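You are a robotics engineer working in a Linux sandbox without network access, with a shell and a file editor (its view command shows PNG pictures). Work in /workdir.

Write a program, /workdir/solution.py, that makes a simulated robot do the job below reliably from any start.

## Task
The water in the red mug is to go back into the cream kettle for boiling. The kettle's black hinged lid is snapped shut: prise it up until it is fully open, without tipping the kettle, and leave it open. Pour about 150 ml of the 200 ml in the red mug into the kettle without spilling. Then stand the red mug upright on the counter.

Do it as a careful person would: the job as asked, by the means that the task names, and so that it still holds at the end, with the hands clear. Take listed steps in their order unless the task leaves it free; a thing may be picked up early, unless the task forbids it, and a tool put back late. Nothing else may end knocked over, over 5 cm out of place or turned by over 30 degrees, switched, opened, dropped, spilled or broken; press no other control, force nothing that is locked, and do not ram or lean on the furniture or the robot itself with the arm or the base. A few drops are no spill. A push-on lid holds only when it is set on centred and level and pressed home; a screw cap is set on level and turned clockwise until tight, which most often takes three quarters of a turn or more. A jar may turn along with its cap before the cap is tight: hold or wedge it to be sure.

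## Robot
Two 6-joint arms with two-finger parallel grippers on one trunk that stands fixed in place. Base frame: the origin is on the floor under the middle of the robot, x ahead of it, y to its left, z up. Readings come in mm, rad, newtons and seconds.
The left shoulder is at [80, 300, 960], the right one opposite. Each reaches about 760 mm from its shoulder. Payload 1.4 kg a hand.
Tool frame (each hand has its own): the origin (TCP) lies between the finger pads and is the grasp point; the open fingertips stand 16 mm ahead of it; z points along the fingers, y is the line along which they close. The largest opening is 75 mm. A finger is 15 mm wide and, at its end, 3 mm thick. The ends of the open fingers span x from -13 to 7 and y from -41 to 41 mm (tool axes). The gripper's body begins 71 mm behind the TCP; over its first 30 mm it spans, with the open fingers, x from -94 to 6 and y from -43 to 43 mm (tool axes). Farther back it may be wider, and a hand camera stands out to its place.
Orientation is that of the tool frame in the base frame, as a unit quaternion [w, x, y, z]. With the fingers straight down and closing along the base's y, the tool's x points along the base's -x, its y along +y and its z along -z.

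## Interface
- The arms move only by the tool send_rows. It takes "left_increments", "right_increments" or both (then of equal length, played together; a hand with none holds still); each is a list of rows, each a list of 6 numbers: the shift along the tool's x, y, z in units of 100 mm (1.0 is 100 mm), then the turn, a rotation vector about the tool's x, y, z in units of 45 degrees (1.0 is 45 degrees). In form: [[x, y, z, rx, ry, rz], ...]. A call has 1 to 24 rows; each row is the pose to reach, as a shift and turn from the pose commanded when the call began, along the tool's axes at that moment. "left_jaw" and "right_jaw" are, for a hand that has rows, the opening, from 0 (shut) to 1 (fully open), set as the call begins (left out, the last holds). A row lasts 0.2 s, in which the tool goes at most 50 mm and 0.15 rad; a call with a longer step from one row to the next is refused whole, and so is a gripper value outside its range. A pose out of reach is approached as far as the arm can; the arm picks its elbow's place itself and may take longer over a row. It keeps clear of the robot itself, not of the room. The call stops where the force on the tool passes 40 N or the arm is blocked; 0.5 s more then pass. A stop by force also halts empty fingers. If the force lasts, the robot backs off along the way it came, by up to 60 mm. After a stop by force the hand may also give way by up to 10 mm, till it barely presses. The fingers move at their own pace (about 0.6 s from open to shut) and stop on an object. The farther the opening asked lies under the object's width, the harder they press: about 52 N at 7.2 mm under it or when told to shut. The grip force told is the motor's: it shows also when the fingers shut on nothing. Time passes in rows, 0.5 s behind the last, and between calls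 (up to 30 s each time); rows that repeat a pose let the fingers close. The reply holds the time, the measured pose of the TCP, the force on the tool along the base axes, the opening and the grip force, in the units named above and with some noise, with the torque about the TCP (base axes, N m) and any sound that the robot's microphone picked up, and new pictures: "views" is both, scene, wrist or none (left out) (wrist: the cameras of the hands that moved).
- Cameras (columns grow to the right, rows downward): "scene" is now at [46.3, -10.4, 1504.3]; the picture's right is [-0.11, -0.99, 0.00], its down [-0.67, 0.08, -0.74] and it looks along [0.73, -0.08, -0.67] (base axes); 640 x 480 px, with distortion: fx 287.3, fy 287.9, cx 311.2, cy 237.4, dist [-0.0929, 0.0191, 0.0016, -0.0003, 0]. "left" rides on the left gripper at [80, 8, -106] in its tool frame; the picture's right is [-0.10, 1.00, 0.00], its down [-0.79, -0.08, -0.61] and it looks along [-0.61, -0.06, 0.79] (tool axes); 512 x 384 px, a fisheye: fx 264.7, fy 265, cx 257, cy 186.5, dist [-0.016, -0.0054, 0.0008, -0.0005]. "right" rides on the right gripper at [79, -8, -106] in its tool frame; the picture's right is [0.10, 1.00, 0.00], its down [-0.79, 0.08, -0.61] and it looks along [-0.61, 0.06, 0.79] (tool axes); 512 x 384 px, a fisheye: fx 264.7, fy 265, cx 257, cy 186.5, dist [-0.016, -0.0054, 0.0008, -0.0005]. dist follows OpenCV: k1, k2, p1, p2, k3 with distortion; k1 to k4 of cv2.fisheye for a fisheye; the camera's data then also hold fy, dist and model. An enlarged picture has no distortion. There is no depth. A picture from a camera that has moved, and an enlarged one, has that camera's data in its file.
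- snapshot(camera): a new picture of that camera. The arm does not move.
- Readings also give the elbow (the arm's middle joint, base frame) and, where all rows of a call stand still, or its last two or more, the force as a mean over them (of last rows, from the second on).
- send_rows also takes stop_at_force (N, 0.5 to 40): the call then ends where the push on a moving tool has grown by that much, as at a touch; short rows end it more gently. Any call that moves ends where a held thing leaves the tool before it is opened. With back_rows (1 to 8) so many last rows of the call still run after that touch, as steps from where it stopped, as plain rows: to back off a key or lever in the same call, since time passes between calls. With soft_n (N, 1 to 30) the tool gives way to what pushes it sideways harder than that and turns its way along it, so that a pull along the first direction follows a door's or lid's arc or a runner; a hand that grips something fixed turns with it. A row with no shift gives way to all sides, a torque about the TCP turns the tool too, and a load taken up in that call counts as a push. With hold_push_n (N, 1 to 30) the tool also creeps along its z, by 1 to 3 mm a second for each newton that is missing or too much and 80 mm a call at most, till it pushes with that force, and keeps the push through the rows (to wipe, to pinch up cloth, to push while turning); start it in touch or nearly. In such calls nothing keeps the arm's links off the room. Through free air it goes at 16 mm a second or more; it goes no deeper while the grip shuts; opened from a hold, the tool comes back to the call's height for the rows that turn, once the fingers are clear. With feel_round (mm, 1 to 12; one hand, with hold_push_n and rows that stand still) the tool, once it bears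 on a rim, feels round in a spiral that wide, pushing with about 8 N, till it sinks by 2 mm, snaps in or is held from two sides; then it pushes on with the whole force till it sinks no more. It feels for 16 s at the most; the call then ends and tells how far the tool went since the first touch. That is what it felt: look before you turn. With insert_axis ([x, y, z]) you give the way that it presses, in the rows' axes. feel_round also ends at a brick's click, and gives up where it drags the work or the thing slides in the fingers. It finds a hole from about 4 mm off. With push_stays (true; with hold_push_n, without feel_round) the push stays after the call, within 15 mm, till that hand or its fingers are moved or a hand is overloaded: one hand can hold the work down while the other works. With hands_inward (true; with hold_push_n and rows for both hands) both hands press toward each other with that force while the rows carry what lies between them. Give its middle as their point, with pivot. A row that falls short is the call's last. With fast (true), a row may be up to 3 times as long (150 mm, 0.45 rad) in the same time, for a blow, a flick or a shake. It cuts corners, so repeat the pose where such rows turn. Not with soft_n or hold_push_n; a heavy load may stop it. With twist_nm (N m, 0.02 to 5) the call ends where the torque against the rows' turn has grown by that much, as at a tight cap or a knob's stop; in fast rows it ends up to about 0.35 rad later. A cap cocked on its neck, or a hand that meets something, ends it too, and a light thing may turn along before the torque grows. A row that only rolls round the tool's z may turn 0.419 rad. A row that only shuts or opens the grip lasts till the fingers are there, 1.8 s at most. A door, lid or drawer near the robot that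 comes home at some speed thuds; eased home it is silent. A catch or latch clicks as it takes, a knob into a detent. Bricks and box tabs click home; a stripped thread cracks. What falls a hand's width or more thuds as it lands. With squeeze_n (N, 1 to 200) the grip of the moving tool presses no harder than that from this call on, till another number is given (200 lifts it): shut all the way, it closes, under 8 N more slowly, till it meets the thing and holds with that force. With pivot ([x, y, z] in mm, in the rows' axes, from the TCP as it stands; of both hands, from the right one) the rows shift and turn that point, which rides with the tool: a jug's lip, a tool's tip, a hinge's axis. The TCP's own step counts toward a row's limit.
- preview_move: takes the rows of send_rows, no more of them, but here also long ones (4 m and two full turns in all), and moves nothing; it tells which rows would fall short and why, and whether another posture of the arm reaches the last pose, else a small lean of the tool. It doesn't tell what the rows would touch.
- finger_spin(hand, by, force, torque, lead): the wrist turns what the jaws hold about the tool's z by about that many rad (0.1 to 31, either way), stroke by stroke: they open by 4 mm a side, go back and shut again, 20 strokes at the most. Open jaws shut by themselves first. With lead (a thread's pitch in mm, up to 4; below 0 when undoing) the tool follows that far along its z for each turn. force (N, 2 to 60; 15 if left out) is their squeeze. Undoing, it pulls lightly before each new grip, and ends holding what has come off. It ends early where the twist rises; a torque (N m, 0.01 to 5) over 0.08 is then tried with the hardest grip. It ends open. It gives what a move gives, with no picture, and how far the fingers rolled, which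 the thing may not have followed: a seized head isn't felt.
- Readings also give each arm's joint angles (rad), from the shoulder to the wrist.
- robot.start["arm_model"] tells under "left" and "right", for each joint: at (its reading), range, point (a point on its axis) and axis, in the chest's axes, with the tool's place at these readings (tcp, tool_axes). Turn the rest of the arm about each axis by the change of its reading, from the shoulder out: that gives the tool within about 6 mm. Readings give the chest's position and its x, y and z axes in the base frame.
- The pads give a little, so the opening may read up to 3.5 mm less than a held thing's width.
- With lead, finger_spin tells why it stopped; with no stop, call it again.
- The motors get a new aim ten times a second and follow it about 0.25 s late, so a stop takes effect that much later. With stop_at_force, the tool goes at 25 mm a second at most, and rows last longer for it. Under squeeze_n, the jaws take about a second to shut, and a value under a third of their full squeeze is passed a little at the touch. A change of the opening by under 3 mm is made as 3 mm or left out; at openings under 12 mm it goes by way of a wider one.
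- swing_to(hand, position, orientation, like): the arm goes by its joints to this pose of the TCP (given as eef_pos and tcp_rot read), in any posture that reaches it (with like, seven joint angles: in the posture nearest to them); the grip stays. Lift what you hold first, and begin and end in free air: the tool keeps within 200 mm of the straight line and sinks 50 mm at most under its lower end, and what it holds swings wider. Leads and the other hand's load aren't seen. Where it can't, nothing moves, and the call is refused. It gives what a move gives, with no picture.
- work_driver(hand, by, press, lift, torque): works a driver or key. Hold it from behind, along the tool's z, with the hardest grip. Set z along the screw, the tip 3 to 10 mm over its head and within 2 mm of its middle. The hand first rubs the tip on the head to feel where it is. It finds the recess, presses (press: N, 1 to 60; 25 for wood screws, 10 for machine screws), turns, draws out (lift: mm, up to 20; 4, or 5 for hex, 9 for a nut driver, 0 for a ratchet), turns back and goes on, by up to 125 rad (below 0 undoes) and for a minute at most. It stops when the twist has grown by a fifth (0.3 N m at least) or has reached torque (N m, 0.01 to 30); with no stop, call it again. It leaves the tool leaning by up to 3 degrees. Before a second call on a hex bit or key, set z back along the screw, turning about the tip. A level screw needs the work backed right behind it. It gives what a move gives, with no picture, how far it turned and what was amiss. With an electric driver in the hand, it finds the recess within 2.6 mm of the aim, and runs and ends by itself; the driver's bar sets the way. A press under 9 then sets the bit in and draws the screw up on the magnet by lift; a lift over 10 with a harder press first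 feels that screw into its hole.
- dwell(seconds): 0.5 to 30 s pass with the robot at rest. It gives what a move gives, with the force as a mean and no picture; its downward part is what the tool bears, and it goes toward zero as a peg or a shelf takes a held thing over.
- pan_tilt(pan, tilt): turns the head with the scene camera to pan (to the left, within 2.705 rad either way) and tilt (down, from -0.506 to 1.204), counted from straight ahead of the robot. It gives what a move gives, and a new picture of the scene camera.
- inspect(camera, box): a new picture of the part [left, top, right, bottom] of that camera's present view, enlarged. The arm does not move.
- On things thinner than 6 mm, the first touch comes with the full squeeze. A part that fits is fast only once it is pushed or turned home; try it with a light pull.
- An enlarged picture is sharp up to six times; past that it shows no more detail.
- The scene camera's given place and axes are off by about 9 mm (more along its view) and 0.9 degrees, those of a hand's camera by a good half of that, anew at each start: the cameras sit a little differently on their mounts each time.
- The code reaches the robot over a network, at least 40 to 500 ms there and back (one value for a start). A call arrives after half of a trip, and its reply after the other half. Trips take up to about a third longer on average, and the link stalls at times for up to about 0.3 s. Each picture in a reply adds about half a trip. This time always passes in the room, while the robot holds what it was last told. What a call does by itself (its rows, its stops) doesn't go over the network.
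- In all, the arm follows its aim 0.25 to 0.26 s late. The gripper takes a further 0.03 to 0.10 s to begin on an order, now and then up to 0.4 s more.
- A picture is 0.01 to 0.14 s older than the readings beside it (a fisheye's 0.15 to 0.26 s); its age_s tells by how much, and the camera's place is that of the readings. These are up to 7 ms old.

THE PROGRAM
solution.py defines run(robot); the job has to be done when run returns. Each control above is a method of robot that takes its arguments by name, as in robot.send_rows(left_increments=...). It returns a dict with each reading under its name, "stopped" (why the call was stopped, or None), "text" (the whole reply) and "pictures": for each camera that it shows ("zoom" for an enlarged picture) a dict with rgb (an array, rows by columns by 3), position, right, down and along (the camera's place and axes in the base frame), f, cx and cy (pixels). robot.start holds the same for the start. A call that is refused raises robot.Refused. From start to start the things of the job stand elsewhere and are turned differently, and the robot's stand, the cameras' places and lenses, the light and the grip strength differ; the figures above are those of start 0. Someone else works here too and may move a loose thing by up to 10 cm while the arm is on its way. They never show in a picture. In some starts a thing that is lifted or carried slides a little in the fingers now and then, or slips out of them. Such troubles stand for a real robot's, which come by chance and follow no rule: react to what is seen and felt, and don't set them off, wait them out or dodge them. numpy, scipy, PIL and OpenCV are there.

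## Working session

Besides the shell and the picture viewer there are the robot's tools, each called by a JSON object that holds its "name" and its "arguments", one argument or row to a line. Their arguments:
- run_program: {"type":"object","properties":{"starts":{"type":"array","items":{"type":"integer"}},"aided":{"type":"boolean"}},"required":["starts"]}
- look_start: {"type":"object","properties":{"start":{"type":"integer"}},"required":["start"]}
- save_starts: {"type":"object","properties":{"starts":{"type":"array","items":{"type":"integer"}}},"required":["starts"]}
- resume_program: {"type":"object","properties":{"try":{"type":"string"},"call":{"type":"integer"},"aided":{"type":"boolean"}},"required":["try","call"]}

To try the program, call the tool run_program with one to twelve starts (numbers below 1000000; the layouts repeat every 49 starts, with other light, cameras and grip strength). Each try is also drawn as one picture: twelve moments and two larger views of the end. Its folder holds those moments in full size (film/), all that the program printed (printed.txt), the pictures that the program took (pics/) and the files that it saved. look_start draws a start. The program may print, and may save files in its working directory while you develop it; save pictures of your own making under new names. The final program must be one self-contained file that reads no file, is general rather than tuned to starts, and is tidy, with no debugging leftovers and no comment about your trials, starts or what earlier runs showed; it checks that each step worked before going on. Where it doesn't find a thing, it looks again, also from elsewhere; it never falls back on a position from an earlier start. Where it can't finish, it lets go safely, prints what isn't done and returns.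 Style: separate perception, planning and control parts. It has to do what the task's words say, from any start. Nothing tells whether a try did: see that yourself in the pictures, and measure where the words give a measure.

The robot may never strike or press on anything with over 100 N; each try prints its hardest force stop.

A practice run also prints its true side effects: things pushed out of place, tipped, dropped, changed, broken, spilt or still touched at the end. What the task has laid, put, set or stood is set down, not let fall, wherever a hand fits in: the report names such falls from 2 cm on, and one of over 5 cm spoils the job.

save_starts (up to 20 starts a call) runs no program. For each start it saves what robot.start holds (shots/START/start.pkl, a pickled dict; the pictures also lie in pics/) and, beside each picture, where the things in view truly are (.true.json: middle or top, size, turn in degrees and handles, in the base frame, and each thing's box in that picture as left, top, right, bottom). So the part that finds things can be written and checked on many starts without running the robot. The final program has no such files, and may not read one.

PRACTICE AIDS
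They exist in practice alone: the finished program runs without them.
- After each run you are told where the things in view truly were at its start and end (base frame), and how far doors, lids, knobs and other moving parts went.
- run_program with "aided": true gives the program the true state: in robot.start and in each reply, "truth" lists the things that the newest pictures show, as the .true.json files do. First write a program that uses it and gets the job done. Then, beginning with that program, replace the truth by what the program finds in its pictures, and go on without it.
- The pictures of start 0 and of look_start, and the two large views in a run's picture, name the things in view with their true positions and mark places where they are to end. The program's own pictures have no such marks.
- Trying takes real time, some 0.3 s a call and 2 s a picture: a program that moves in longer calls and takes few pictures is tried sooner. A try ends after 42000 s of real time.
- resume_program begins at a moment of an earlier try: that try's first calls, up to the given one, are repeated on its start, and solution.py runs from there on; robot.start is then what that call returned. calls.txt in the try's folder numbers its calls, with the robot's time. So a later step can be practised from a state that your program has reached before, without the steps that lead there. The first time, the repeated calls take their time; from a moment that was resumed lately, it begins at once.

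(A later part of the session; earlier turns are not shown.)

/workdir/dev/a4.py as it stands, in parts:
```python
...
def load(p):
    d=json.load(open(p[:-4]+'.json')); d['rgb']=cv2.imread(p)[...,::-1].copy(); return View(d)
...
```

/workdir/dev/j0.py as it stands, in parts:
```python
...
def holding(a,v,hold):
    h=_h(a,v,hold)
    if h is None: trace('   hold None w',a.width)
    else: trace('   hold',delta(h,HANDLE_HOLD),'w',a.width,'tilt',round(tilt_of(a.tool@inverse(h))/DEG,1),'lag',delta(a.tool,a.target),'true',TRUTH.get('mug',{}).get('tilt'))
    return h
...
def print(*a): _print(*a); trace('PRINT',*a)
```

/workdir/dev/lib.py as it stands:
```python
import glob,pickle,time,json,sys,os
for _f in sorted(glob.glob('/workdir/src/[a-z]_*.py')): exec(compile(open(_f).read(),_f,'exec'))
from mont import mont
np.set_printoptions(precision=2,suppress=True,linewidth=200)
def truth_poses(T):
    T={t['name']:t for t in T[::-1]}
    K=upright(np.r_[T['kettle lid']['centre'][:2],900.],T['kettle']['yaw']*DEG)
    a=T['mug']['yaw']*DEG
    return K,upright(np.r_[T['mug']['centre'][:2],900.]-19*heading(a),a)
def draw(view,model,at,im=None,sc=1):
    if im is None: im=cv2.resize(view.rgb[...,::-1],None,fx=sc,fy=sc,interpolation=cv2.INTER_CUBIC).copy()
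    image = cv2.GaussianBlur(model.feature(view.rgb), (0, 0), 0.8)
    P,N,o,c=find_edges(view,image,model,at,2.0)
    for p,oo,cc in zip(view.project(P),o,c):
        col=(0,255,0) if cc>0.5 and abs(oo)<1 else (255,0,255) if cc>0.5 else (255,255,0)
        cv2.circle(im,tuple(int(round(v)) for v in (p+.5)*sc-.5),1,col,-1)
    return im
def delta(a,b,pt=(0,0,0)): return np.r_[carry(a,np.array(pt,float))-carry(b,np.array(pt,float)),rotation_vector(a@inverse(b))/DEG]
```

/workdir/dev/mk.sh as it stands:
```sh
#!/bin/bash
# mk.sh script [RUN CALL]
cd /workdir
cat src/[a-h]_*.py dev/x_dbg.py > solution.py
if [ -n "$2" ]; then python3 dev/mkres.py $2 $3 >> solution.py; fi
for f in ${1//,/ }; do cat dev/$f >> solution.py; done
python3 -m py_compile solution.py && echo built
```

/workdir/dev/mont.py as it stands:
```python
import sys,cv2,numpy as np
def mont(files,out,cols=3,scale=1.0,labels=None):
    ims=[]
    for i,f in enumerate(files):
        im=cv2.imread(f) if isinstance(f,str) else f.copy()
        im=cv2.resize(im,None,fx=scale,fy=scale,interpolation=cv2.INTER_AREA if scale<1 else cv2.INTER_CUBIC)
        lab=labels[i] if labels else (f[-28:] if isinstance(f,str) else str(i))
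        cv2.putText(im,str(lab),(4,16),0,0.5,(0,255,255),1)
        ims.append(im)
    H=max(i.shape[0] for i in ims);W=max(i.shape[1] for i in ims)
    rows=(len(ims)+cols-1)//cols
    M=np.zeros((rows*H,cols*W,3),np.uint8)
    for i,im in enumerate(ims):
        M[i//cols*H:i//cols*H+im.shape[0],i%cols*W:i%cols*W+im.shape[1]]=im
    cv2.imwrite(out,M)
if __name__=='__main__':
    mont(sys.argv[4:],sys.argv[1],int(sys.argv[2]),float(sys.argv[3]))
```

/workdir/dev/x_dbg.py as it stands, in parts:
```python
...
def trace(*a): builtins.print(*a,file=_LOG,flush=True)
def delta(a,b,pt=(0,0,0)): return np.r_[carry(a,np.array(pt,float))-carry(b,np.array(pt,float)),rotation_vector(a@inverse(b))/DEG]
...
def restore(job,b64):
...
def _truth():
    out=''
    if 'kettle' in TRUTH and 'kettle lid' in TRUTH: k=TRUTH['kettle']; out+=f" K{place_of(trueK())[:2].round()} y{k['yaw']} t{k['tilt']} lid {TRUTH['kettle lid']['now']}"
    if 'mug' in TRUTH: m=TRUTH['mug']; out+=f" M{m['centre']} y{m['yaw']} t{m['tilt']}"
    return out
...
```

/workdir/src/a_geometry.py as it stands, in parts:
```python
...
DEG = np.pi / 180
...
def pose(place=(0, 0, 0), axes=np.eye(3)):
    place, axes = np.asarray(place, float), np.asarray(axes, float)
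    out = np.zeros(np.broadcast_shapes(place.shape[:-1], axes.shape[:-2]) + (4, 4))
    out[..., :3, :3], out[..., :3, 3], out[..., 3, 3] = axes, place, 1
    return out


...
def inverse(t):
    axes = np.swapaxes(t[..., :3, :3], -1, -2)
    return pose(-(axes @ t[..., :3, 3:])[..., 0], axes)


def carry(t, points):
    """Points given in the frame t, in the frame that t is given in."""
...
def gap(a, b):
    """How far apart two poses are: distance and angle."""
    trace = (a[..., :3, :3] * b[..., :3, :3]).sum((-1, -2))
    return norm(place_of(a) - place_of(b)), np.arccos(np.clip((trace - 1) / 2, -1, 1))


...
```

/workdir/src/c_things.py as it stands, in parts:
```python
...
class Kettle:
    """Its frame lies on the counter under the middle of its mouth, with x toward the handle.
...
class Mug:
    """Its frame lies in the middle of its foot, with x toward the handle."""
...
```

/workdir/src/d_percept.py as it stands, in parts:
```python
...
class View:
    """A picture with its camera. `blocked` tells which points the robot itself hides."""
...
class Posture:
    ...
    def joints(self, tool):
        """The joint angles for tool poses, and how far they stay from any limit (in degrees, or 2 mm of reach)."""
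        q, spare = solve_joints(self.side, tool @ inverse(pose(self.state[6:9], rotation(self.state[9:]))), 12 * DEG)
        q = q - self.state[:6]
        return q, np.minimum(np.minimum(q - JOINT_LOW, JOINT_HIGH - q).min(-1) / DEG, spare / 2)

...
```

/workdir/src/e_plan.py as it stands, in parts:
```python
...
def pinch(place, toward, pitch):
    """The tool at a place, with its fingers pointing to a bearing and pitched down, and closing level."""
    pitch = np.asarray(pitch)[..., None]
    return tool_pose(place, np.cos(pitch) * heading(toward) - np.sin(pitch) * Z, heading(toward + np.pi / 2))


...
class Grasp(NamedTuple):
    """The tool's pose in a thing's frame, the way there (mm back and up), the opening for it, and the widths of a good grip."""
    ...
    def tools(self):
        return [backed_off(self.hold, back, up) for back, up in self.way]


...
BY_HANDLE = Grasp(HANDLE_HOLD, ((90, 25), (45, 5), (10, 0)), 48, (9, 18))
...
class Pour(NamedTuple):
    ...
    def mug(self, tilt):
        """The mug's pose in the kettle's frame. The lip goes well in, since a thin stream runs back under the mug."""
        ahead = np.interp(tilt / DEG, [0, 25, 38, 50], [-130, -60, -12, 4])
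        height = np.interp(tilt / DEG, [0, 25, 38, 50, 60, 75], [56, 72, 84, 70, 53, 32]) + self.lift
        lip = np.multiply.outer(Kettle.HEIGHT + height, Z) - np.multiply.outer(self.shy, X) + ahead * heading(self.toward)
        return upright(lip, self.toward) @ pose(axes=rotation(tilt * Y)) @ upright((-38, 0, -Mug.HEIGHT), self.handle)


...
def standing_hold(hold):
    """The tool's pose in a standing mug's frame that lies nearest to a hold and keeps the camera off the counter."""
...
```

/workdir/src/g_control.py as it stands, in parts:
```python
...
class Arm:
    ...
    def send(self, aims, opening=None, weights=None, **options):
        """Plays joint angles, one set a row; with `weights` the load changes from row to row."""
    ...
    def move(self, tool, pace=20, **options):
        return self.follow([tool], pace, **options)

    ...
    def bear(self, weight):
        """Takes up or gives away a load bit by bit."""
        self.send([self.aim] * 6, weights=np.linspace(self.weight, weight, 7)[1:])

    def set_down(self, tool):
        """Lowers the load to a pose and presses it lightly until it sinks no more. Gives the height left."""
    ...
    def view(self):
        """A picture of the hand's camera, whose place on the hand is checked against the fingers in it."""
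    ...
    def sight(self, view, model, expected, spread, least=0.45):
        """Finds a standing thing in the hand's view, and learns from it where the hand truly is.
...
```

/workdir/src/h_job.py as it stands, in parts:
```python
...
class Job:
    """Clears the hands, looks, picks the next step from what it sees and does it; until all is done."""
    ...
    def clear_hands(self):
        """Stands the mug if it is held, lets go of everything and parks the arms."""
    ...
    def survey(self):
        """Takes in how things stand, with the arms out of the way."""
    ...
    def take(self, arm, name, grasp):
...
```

View /workdir/out/v1.png

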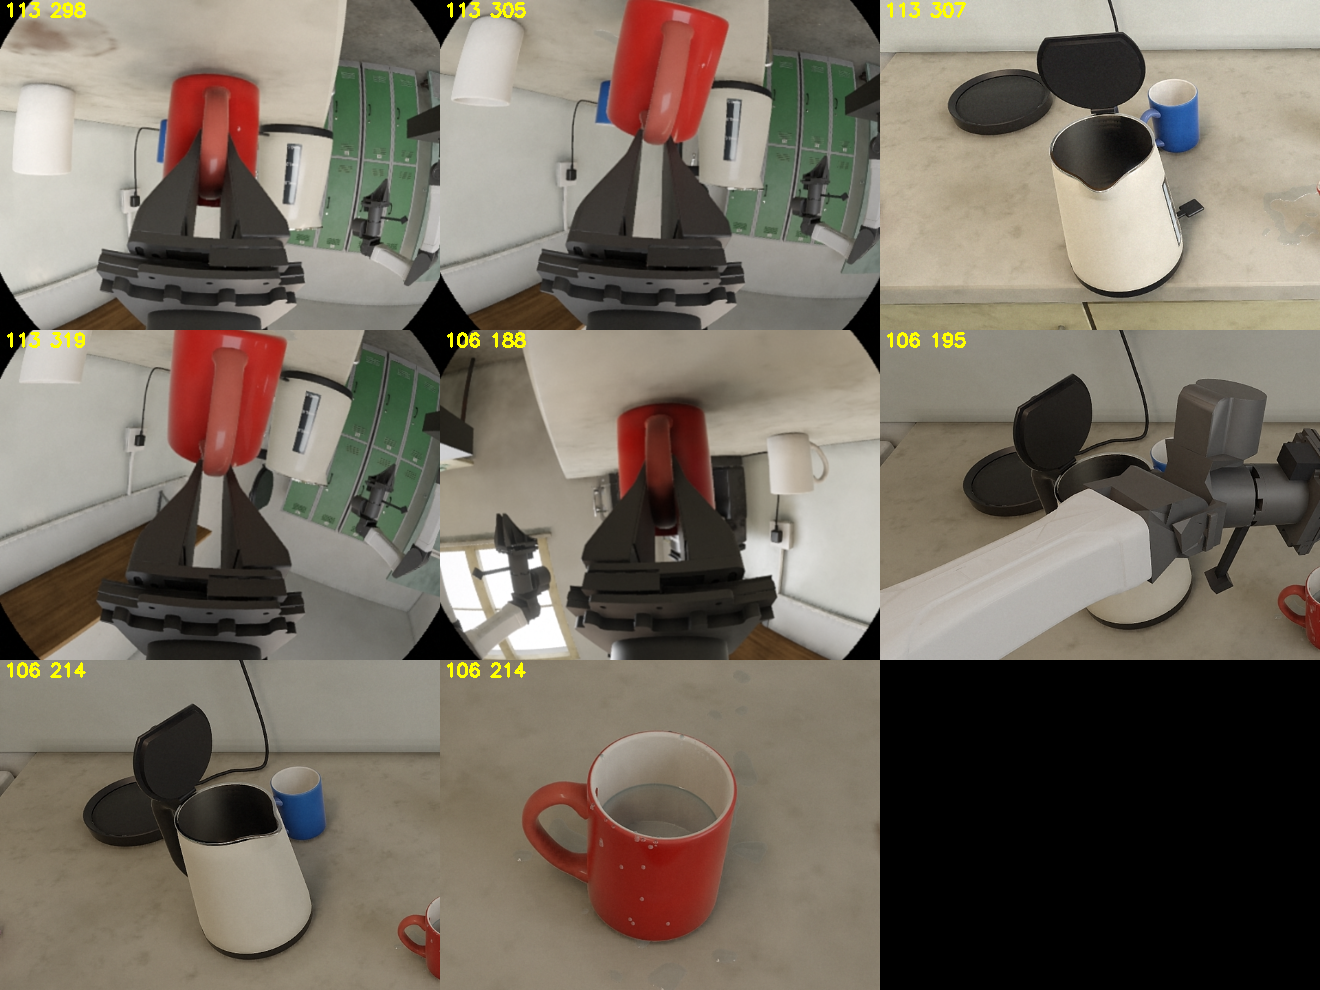

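```bash
cd /workdir; cat dev/mkres.py dev/k4.py dev/k3h.py | cut -c1-220; grep -n "survey\|pour_mug" runs/036_start99/trace.txt | cut -c1-140; cat dev/fingers.py | head -30 | cut -c1-200
```

```text
import pickle,sys,base64
D=pickle.load(open('/workdir/runs/'+sys.argv[1]+'/log.pkl','rb')); n=int(sys.argv[2])
S=dict(D['snaps'][n],call=n)
print("\nSTATE=%r\n"%base64.b64encode(pickle.dumps(S)).decode())

@guarded
def run(robot):
    J=restore(Job(robot),STATE); arm=J.arms[J.taken.side]
    if J.water>150:
        plan=Pour(10*DEG,90*DEG,10.0,12.0); arm.follow(J.pouring_tools(plan,np.linspace(25,0,4)*DEG),15)
        arm.move(pose((-110,-60,-60))@arm.target,20)
    q=arm.aim.copy(); s=-np.sign(q[5]) if abs(q[5])>15*DEG else 1
    trace(q/DEG,s)
    e=q.copy(); e[5]=s*115*DEG; e[3]-=15*DEG
    arm.play(np.linspace(q,e,20)[1:],40); arm.send([arm.aim]*10); trace(_truth())


def quat(T): x,y,z,w=Rotation.from_matrix(T[:3,:3]).as_quat(); return [w,x,y,z]
def resync(arm,q):
    T=forward(arm.side,q)[0]
    r=arm.robot.swing_to(hand=arm.side,position=place_of(T).tolist(),orientation=quat(T),like=LAST[arm.side+'_joint angles'])
    arm.take_readings(r); arm.command=arm.aim=q; arm.trim=np.zeros(6)
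    trace('resync',r['clock'],r['stopped'],(q-arm.q)/DEG)
def raw(arm,tools,**k):
    C=forward(arm.side,arm.command)[0]; steps=inverse(C)@tools
    rows=np.c_[place_of(steps)/100,rotation_vector(steps)/(45*DEG)]
    t0=LAST['clock']; r=arm.robot.send_rows(**{arm.side+'_increments':rows.tolist()},**k); arm.take_readings(r)
    arm.command=arm.aim=solve_joints(arm.side,tools[-1])[0]
    trace('rows',len(rows),'dt',round(r['clock']-t0-0.2*len(rows),2),'gap',delta(tools[-1],arm.read),'j',(arm.command-arm.q)/DEG,'F',r[arm.side+'_force'],(r['stopped'] or '')[:60])
    return r['stopped']
1:5s #2 > survey
5:6s #5 < survey K[442.  53.] 115 lid 0 M[ 425. -180.] -146 water 199  K[447.  48.] y115.0 t0 lid -0.0 M[415.0, -198.0, 947.0] y-146.0 t0
16:66s #29 > survey
21:68s #32 < survey K[445.  57.] 114 lid 82 M[ 425. -180.] -146 water 199  K[446.  50.] y116.0 t0 lid 82.0 M[415.0, -198.0, 947.0] y-146.0 t
22:68s #32 > pour_mug
57:150s #72 < pour_mug   K[446.  50.] y116.0 t0 lid 82.0 M[311.0, -64.0, 1023.0] y-128.0 t2
64:174s #83 > survey
69:176s #86 < survey K[445.  57.] 114 lid 82 M[ 435. -173.] -146 water 46  K[446.  50.] y116.0 t0 lid 82.0 M[425.0, -191.0, 947.0] y-146.0 t
from lib import *
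def rp(rep,side):
    w,x,y,z=rep[side+'_tcp_rot']; return pose(rep[side+'_eef_pos'],Rotation.from_quat([x,y,z,w]).as_matrix())
class Fingers:
    MIDDLE=np.array([0,0,0.]); CONTRAST={'dark':0.15}
    SL=np.array([(-8,16),(-15,7),(-22,-2),(-29,-11),(-35,-19),(-41,-27)],float)   # x,z on inner face
    OUT=np.array([(2.5,16),(4,4),(5.2,-9),(9,-21),(13,-33),(17,-45)],float)  # thickness,z
    TIP=np.array([19.])
    def __init__(s,w): s.w=w
    feature=staticmethod(Kettle.feature)
    def outline(s,eye):
        L=Outline(eye)
        for g in (1,-1):
            p=np.insert(resample(s.SL,4),1,g*s.w/2,axis=1); L.curve(p,-g*Y,'dark')
            o=resample(s.OUT,4); p=np.c_[np.interp(o[:,1],[-55,18],[11,4.5]),g*(s.w/2+o[:,0]),o[:,1]]; L.curve(p,g*Y,'dark')
            p=np.array([(4,g*(s.w/2+t),s.TIP[0]) for t in (0.4,0.9,1.4)]); L.curve(p,Z,'dark')
        return L.result()
V=[]
for s in range(49):
    S=pickle.load(open(f'shots/{s}/start.pkl','rb'))
    for side in SIDE: V.append((s,side,View(S['pictures'][side],inverse(rp(S,side)))))
from scipy.optimize import least_squares
F=Fingers(75.)
from scipy.interpolate import interp1d
def ext(x,a,b): return np.interp(x,np.r_[a[0]-50*(a[1]-a[0]),a,a[-1]+50*(a[-1]-a[-2])],np.r_[b[0]-50*(b[1]-b[0]),b,b[-1]+50*(b[-1]-b[-2])])
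def setp(p): F.SL=np.c_[p[:6],Fingers.SL[:,1]]; F.OUT=np.c_[p[6:12],Fingers.OUT[:,1]]; F.TIP=p[12:]
p=np.r_[Fingers.SL[:,0],Fingers.OUT[:,0],Fingers.TIP]
for it in range(8):
    setp(p); R=[];D=[]
    for s,side,v in V:
```

```bash
cd /workdir; cat > dev/k5.py <<'E'

VARIANTS=[((61,0,56),31),((58,0,46),31),((58,0,44),50),((56,0,38),65),((58,0,62),31)]
@guarded
def run(robot):
    J=restore(Job(robot),STATE); arm=J.arms['right']
    for place,pitch in VARIANTS:
        try:
            J.clear_hands(); J.survey()
            g=Grasp(pinch(place,np.pi,pitch*DEG),BY_HANDLE.way,48,(9,18))
            trace('VARIANT',place,pitch,'margin',arm.posture.joints(J.room.mug@np.array(g.tools()+[g.hold]))[1])
            J.take(arm,'mug',g); at=J.sight(arm,'mug',arm.view()); hold=inverse(at)@arm.tool; arm.load_middle=carry(inverse(hold),Mug.CENTRE)
            trace('RES pre',delta(hold,g.hold),'w',arm.width,'F',LAST['right_grasp_force'])
            arm.bear(5.0); arm.move(pose(35*Z)@arm.target,10); h=first=None
            for f in (200,44,37,31,26,21,17,13,10):
                arm.send([arm.aim]*7,0,squeeze_n=f)
                h=arm.holding(arm.view(),hold if h is None else h)
                if h is None: break
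                first=h if first is None else first
                trace('RES',f,'F',LAST['right_grasp_force'],'w',arm.width,delta(h,hold),_truth()[-36:])
                if gap(h,first)[1]>7*DEG or gap(h,first)[0]>7: break
            arm.send([arm.aim]*3,0,squeeze_n=200)
            arm.set_down(at@(hold if h is None else standing_hold(h))); arm.weight=0.
        except Trouble as e: trace('RES trouble',e)
    J.clear_hands()
E
grep -n "#29\|#28" runs/036_start99/trace.txt | head -3 | cut -c1-100; dev/mk.sh j0.py,k5.py 036_start99 29
```

```text
16:66s #29 > survey
built
```

{"name": "resume_program", "arguments": {
  "try": "036_start99",
  "call": 29,
  "aided": true
}}

```text
start 99: the program ran to its end; ended at 419 s after 190 calls; force stops 0; side effects: none; picture: runs/037_start99/film.png
truly, at the start (base frame, mm): kettle lid middle [446.0, 49.0, 1099.0], turned to -0.0 degrees (shut 0.0, open 82.0); mug middle [415.0, -198.0, 947.0], turned -146.0 degrees; kettle middle [435.0, 74.0, 998.0], turned 115.0 degrees; tea counter top [510.0, 0.0, 900.0], turned -90.0 degrees; kettle switch middle [511.0, 138.0, 922.0], turned to -0.0 degrees (shut 0.0, open 14.0); sponge middle [450.0, 530.0, 916.0]; mug middle [649.0, 50.0, 947.0], turned 136.0 degrees; mug middle [649.0, -270.0, 947.0], turned 38.0 degrees
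truly, at the end (base frame, mm): kettle lid middle [424.0, 95.0, 1156.0], turned to 82.0 degrees (shut 0.0, open 82.0); mug middle [456.0, -168.0, 947.0], turned -147.0 degrees; kettle middle [434.0, 76.0, 998.0], turned 116.0 degrees; sponge middle [450.0, 530.0, 916.0]
truly, parts that move: kettle lid turns from 0 (shut) to 82 (open) degrees: -0 at the start, -0 to 82 on the way, 82 at the end; kettle switch turns from 0 (shut) to 14 (open) degrees: -0 at the start, -0 to -0 on the way, 0 at the end
```

```bash
cd /workdir; grep -h "RES\|VARIANT\|Error\|TEXT" runs/037*/trace.txt | sed 's/\.0,/,/g; s/\.0\]/]/g; s/  */ /g' | cut -c1-150
```

```text
VARIANT (61, 0, 56) 31 margin [39.3 31.5 29.8 29.9]
RES pre [ 2.7 1.1 -1. -0.4 -1.7 0.7] w 12.6 F 58.7
RES 200 F 58.0 w 12.8 [-3.9 -0.3 0.5 0.3 6. -0.4] 0 M[413, -198, 983] y-146.0 t7
RES 44 F 57.8 w 12.8 [-4.4 -0.4 0.6 0.3 5.9 -0.4] 0 M[413, -198, 983] y-146.0 t8
RES 37 F 35.5 w 13.0 [-4.8 -0.4 0.6 0.3 5.8 -0.5] 0 M[412, -198, 980] y-146.0 t8
RES 31 F 29.5 w 13.2 [-4.9 -0.5 0.6 0.3 5.8 -0.6] 0 M[412, -198, 980] y-146.0 t8
RES 26 F 29.6 w 13.2 [-4.6 -0.5 0.6 0.3 5.8 -0.5] 0 M[412, -198, 979] y-146.0 t8
RES 21 F 23.3 w 13.2 [-4.5 -0.4 0.7 0.3 5.8 -0.5] 0 M[412, -198, 979] y-146.0 t8
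RES 17 F 17.8 w 13.2 [-4.5 -0.4 0.7 0.2 5.9 -0.5] 0 M[412, -198, 979] y-146.0 t8
RES 13 F 12.4 w 13.2 [-4.6 -0.3 0.5 0.2 5.9 -0.5] 0 M[412, -197, 979] y-146.0 t8
RES 10 F 12.6 w 13.4 [-4.5 -0.6 0.5 0.2 5.8 -0.5] 0 M[412, -197, 979] y-146.0 t8
VARIANT (58, 0, 46) 31 margin [39.6 33. 32.2 32.5]
RES pre [ 2.4 1. 0.3 -0.1 -0.6 0.5] w 12.0 F 58.3
RES 200 F 58.0 w 12.0 [-0. -0.3 1.2 0.1 -1.2 -0.1] 0 M[424, -191, 987] y-147.0 t0
RES 44 F 57.8 w 12.0 [-0.1 -0.4 1.4 -0. -1.4 -0.1] 0 M[424, -190, 987] y-147.0 t0
RES 37 F 35.5 w 12.4 [ 0.1 -0.1 1.2 -0. -1.5 0. ] 0 M[424, -191, 985] y-147.0 t0
RES 31 F 29.7 w 12.4 [-0.3 -0.2 1.1 0.1 -1.5 -0.1] 0 M[424, -191, 985] y-147.0 t0
RES 26 F 29.7 w 12.4 [-0.3 -0.2 1.1 -0. -1.5 -0.2] 0 M[423, -191, 984] y-147.0 t0
RES 21 F 23.7 w 12.4 [-0.1 -0.2 1.2 -0. -1.4 -0.1] 0 M[423, -189, 984] y-146.0 t0
RES 17 F 18.2 w 12.4 [-0.7 0.1 1.2 -0.1 -0.2 -0.1] 0 M[421, -190, 982] y-146.0 t2
RES 13 F 11.9 w 12.4 [-0.9 0.2 1.2 -0.2 -0.2 0. ] 0 M[421, -190, 982] y-146.0 t2
RES 10 F 11.9 w 12.4 [-0.8 0.1 1.2 -0.2 -0.2 0.1] 0 M[421, -190, 982] y-146.0 t2
VARIANT (58, 0, 44) 50 margin [37.7 52.4 52.3 52.1]
RES trouble the right hand shut to 19 mm
VARIANT (56, 0, 38) 65 margin [20.2 34.1 42.2 44.2]
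RES pre [ 9.7 0.9 -2.8 0.3 -0.3 -0.6] w 14.4 F 57.9
RES 200 F 58.3 w 14.0 [ 0.5 -0.2 2.2 0.4 -1.3 -0. ] 0 M[444, -176, 976] y-145.0 t1
RES 44 F 58.3 w 14.0 [ 1. -0.4 3.6 0.6 -2.1 -0. ] 0 M[444, -176, 976] y-145.0 t1
RES 37 F 33.3 w 14.0 [-2.7 -1.4 0.8 1.2 14.6 -0. ] M[447, -175, 962] y-147.0 t20
VARIANT (58, 0, 62) 31 margin [44.1 38.6 38.6 39.1]
RES trouble the right hand shut to 18 mm
```

```bash
cd /workdir; f(){ grep -v "standing\|   held\|> \|sees_moved False\|lid_angle" runs/$1/trace.txt | sed 's/\.0,/,/g; s/\.0\]/]/g; s/  */ /g; s/K\[[0-9. ]*\] y[-0-9.]* t0 lid 82.0//' | cut -c1-150; }; f 036_start112 | awk '/< open_lid/{f=1} f' | grep -v "look Mug" | head -40; grep -h "look Kettle" runs/03[456]*/trace.txt | awk '{print $3}' | sort -n | head -14 | tr '\n' ' '; cat > dev/a9.py <<'E'
from lib import *
def mkview(e):
    v=View.__new__(View); v.__dict__.update(e['view']); v.rgb=e['rgb']; v.blocked=None; return v
ims=[]
for run in sys.argv[1:]:
    L=pickle.load(open(f'runs/{run}/log.pkl','rb'))['looks']; held=None
    for e in L:
        if e.get('tag')=='held': held=e['clock']
        if e.get('model')=='Kettle' and 'tag' not in e and e['clock']==held:
            im=cv2.resize(draw(mkview(e),Kettle(e['lid']),e['found']),(440,330)); cv2.putText(im,f"{run[9:]} {e['clock']:.0f} {e['score']:.2f}",(4,16),0,.6,(0,255,255),2); ims.append(im)
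print(len(ims)); o=np.zeros((990,1320,3),np.uint8)
for i,m in enumerate(ims[:9]): o[i//3*330:i//3*330+330,i%3*440:i%3*440+440]=m
cv2.imwrite('out/v1.png',o)
E
dev/r a9 036_start112 036_start113
```

```text
78s #35 < open_lid left askew -30 face 1 steep 60  M[628, -237, 947] y109.0 t0
88s #40 < survey K[574. 85.] 54 lid 82 M[ 638. -259.] 109 water 199  M[628, -237, 947] y109.0 t0
120s #51 < take right width 8.2  M[638, -243, 948] y98.0 t1
129s #55 < slide right goal [ 638. -259.] 149 open 26 pitch 33 left [-1.2 2.7 -0.7 0.5 0.6 0.5]  M[623, -241, 949] y139.0 t2
141s #62 < survey K[574. 85.] 54 lid 82 M[ 640. -256.] 137 water 199  M[625, -240, 947] y137.0 t0
190s #84 < take right width 12.7  M[626, -242, 949] y136.0 t1
 hold [0.6 0.2 4.1 1.2 0.5 1.9] w 13.0 tilt 1.2 lag [ 0.3 -1. -0.1 -0.6 0.1 -0.2] true 10
 hold [-3. 1.5 1. -0.6 10.6 -0.3] w 12.8 tilt 10.2 lag [-0. 2.4 -0.7 0. -0.2 0.3] true 15
 look Kettle 0.53 span 60 off [16.9 9.6 6. 5.6 -5.3 5.7]
 hold [-4.5 1.3 1.5 -1. 15.7 0.2] w 12.8 tilt 23.4 lag [-0.4 0.3 7.9 0.5 -0.9 -0.2] true 21
 look Kettle 0.5 span 28 off [-4. 6.2 -2.1 -0.8 0.3 1.1]
 hold [-4.3 1.8 -0.4 -1.3 18.6 0.1] w 12.8 tilt 36.8 lag [-3.4 -1.4 2.2 0.2 -0.4 0.5] true 35
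 look Kettle 0.43 span 16 off [ 4.1 2.7 2.7 -0.4 0.5 -1. ]
238s #103 ! pour_mug Trouble('the kettle is not where it was')  M[441, 162, 1097] y-116.0 t3
PRINT Trouble: the kettle is not where it was.
 hold [-3.9 -0.2 1.9 -0.8 18.3 0.9] w 12.8 tilt 14.6 lag [-2.2 -1.4 2.3 0.1 -0.3 -0.3] true 22
281s #117 < set_down -2.7 [ 7.1 1.9 -2.7 -1.5 -4.3 -0.6]  M[640, -247, 950] y134.0 t3
281s #117 < stand_mug  M[640, -247, 950] y134.0 t3
295s #124 < survey K[574. 85.] 54 lid 82 M[ 656. -261.] 135 water 199  M[642, -244, 947] y135.0 t0
330s #136 < take right width 7.9  M[655, -244, 948] y120.0 t1
336s #139 < slide right goal [ 656. -261.] 155 open 26 pitch 33 left [ 1.2 3.6 1.1 0.6 -0.4 0.6]  M[650, -241, 948] y141.0 t1
347s #146 < survey K[574. 85.] 54 lid 82 M[ 666. -256.] 141 water 199  M[651, -240, 947] y141.0 t0
388s #163 < take right width 7.6  M[654, -240, 948] y146.0 t0
395s #167 < slide right goal [ 666. -256.] 161 open 26 pitch 33 left [-2. 4. 0.4 0.3 0.2 0.8]  M[646, -239, 948] y167.0 t2
408s #174 < survey K[574. 85.] 54 lid 82 M[ 666. -246.] 166 water 199  M[646, -238, 947] y167.0 t0
456s #197 < take right width 13.0  M[648, -239, 948] y166.0 t0
 hold [-2.1 -0.1 0.9 -0.2 10.9 0.6] w 12.8 tilt 11.3 lag [ 2.7 -2.2 0.6 -0.1 -0.6 0.3] true 15
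 hold [-1.7 0.3 0.5 -0.5 11.1 0.5] w 12.8 tilt 0.7 lag [ 0.7 -2.2 3. 0.5 -0.8 -0.4] true 2
 look Kettle 0.62 span 49 off [ 0.7 2.2 5.5 -0.4 -1.9 0.4]
 hold [-2.2 0.7 1.2 0.2 15.4 0.7] w 12.8 tilt 22.9 lag [-1.6 -0.5 6. 0.7 -0.6 -0.1] true 24
 look Kettle 0.87 span 21 off [-0.5 -7.6 4.9 0.2 0.6 0.2]
 hold [-2.8 0.5 1.3 0.1 15.4 0.5] w 12.8 tilt 37.6 lag [-1.4 -1.8 5.8 0.6 -0.3 -0.3] true 38
 look Kettle 0.7 span 16 off [-1.2 -3. -5. 0.7 0.7 1.4]
 flow est tilt 74.2 lag [ 0.1 -3.4 4.9 0.2 -0.1 -0.7]  M[564, 13, 1151] y-172.0 t74
502s #217 < tip right [50. 75. 16. 0.] 38.0->74.4  M[567, 8, 1160] y-176.0 t42
 hold [-1. 2.3 1.2 -0.4 15.6 0.2] w 12.7 tilt 1.2 lag [ 2.6 -2.9 3.6 0.1 -0.6 -0. ] true 2
515s #222 < read_water 49.410000000000004  M[322, 96, 1028] y-95.0 t2
515s #222 < gauge_water 49.4 True  M[322, 96, 1028] y-95.0 t2
515s #222 < pour_mug  M[322, 96, 1028] y-95.0 t2
 hold [-2.3 0.7 -1.7 0.2 18.8 0.7] w 12.7 tilt 13.3 lag [-1.6 -2.3 6.9 -0.7 -0.7 0.1] true 14
0.0 0.39 0.4 0.42 0.43 0.48 0.5 0.5 0.51 0.53 0.53 0.54 0.54 0.55 10
```

View /workdir/out/v1.png

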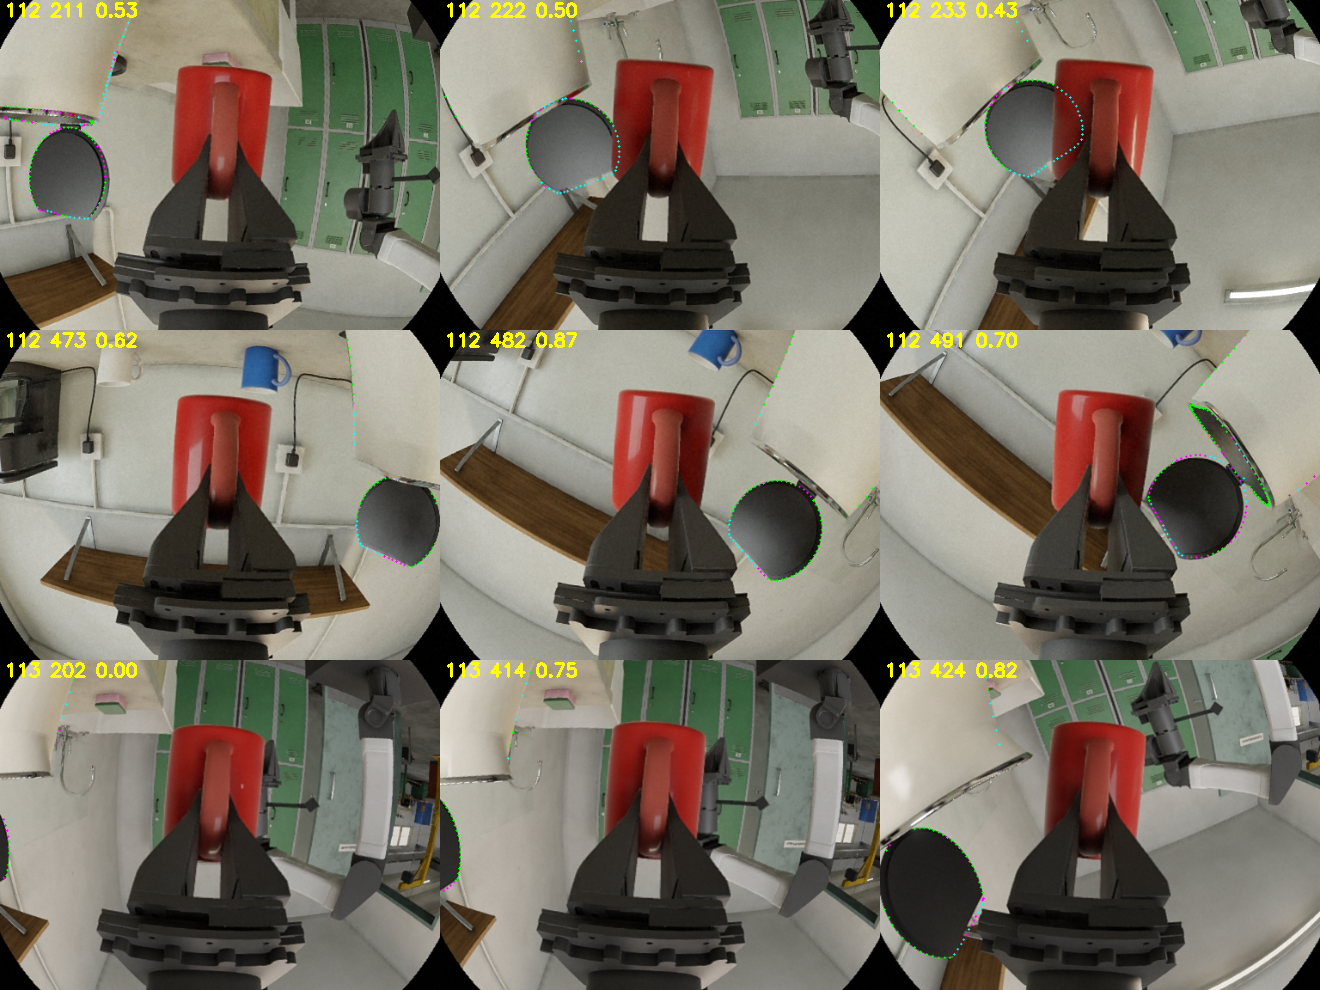

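```bash
cd /workdir && wc -l src/*.py && ls runs | tail -5 && cat dev/mk.sh && cat dev/k5.py
```

```text
  164 src/a_geometry.py
  158 src/b_models.py
  198 src/c_things.py
  304 src/d_percept.py
  420 src/e_plan.py
  262 src/g_control.py
  338 src/h_job.py
 1844 total
036_start112
036_start113
036_start123
036_start99
037_start99
#!/bin/bash
# mk.sh script [RUN CALL]
cd /workdir
cat src/[a-h]_*.py dev/x_dbg.py > solution.py
if [ -n "$2" ]; then python3 dev/mkres.py $2 $3 >> solution.py; fi
for f in ${1//,/ }; do cat dev/$f >> solution.py; done
python3 -m py_compile solution.py && echo built

VARIANTS=[((61,0,56),31),((58,0,46),31),((58,0,44),50),((56,0,38),65),((58,0,62),31)]
@guarded
def run(robot):
    J=restore(Job(robot),STATE); arm=J.arms['right']
    for place,pitch in VARIANTS:
        try:
            J.clear_hands(); J.survey()
            g=Grasp(pinch(place,np.pi,pitch*DEG),BY_HANDLE.way,48,(9,18))
            trace('VARIANT',place,pitch,'margin',arm.posture.joints(J.room.mug@np.array(g.tools()+[g.hold]))[1])
            J.take(arm,'mug',g); at=J.sight(arm,'mug',arm.view()); hold=inverse(at)@arm.tool; arm.load_middle=carry(inverse(hold),Mug.CENTRE)
            trace('RES pre',delta(hold,g.hold),'w',arm.width,'F',LAST['right_grasp_force'])
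            arm.bear(5.0); arm.move(pose(35*Z)@arm.target,10); h=first=None
            for f in (200,44,37,31,26,21,17,13,10):
                arm.send([arm.aim]*7,0,squeeze_n=f)
                h=arm.holding(arm.view(),hold if h is None else h)
                if h is None: break
                first=h if first is None else first
                trace('RES',f,'F',LAST['right_grasp_force'],'w',arm.width,delta(h,hold),_truth()[-36:])
                if gap(h,first)[1]>7*DEG or gap(h,first)[0]>7: break
            arm.send([arm.aim]*3,0,squeeze_n=200)
            arm.set_down(at@(hold if h is None else standing_hold(h))); arm.weight=0.
        except Trouble as e: trace('RES trouble',e)
    J.clear_hands()
```

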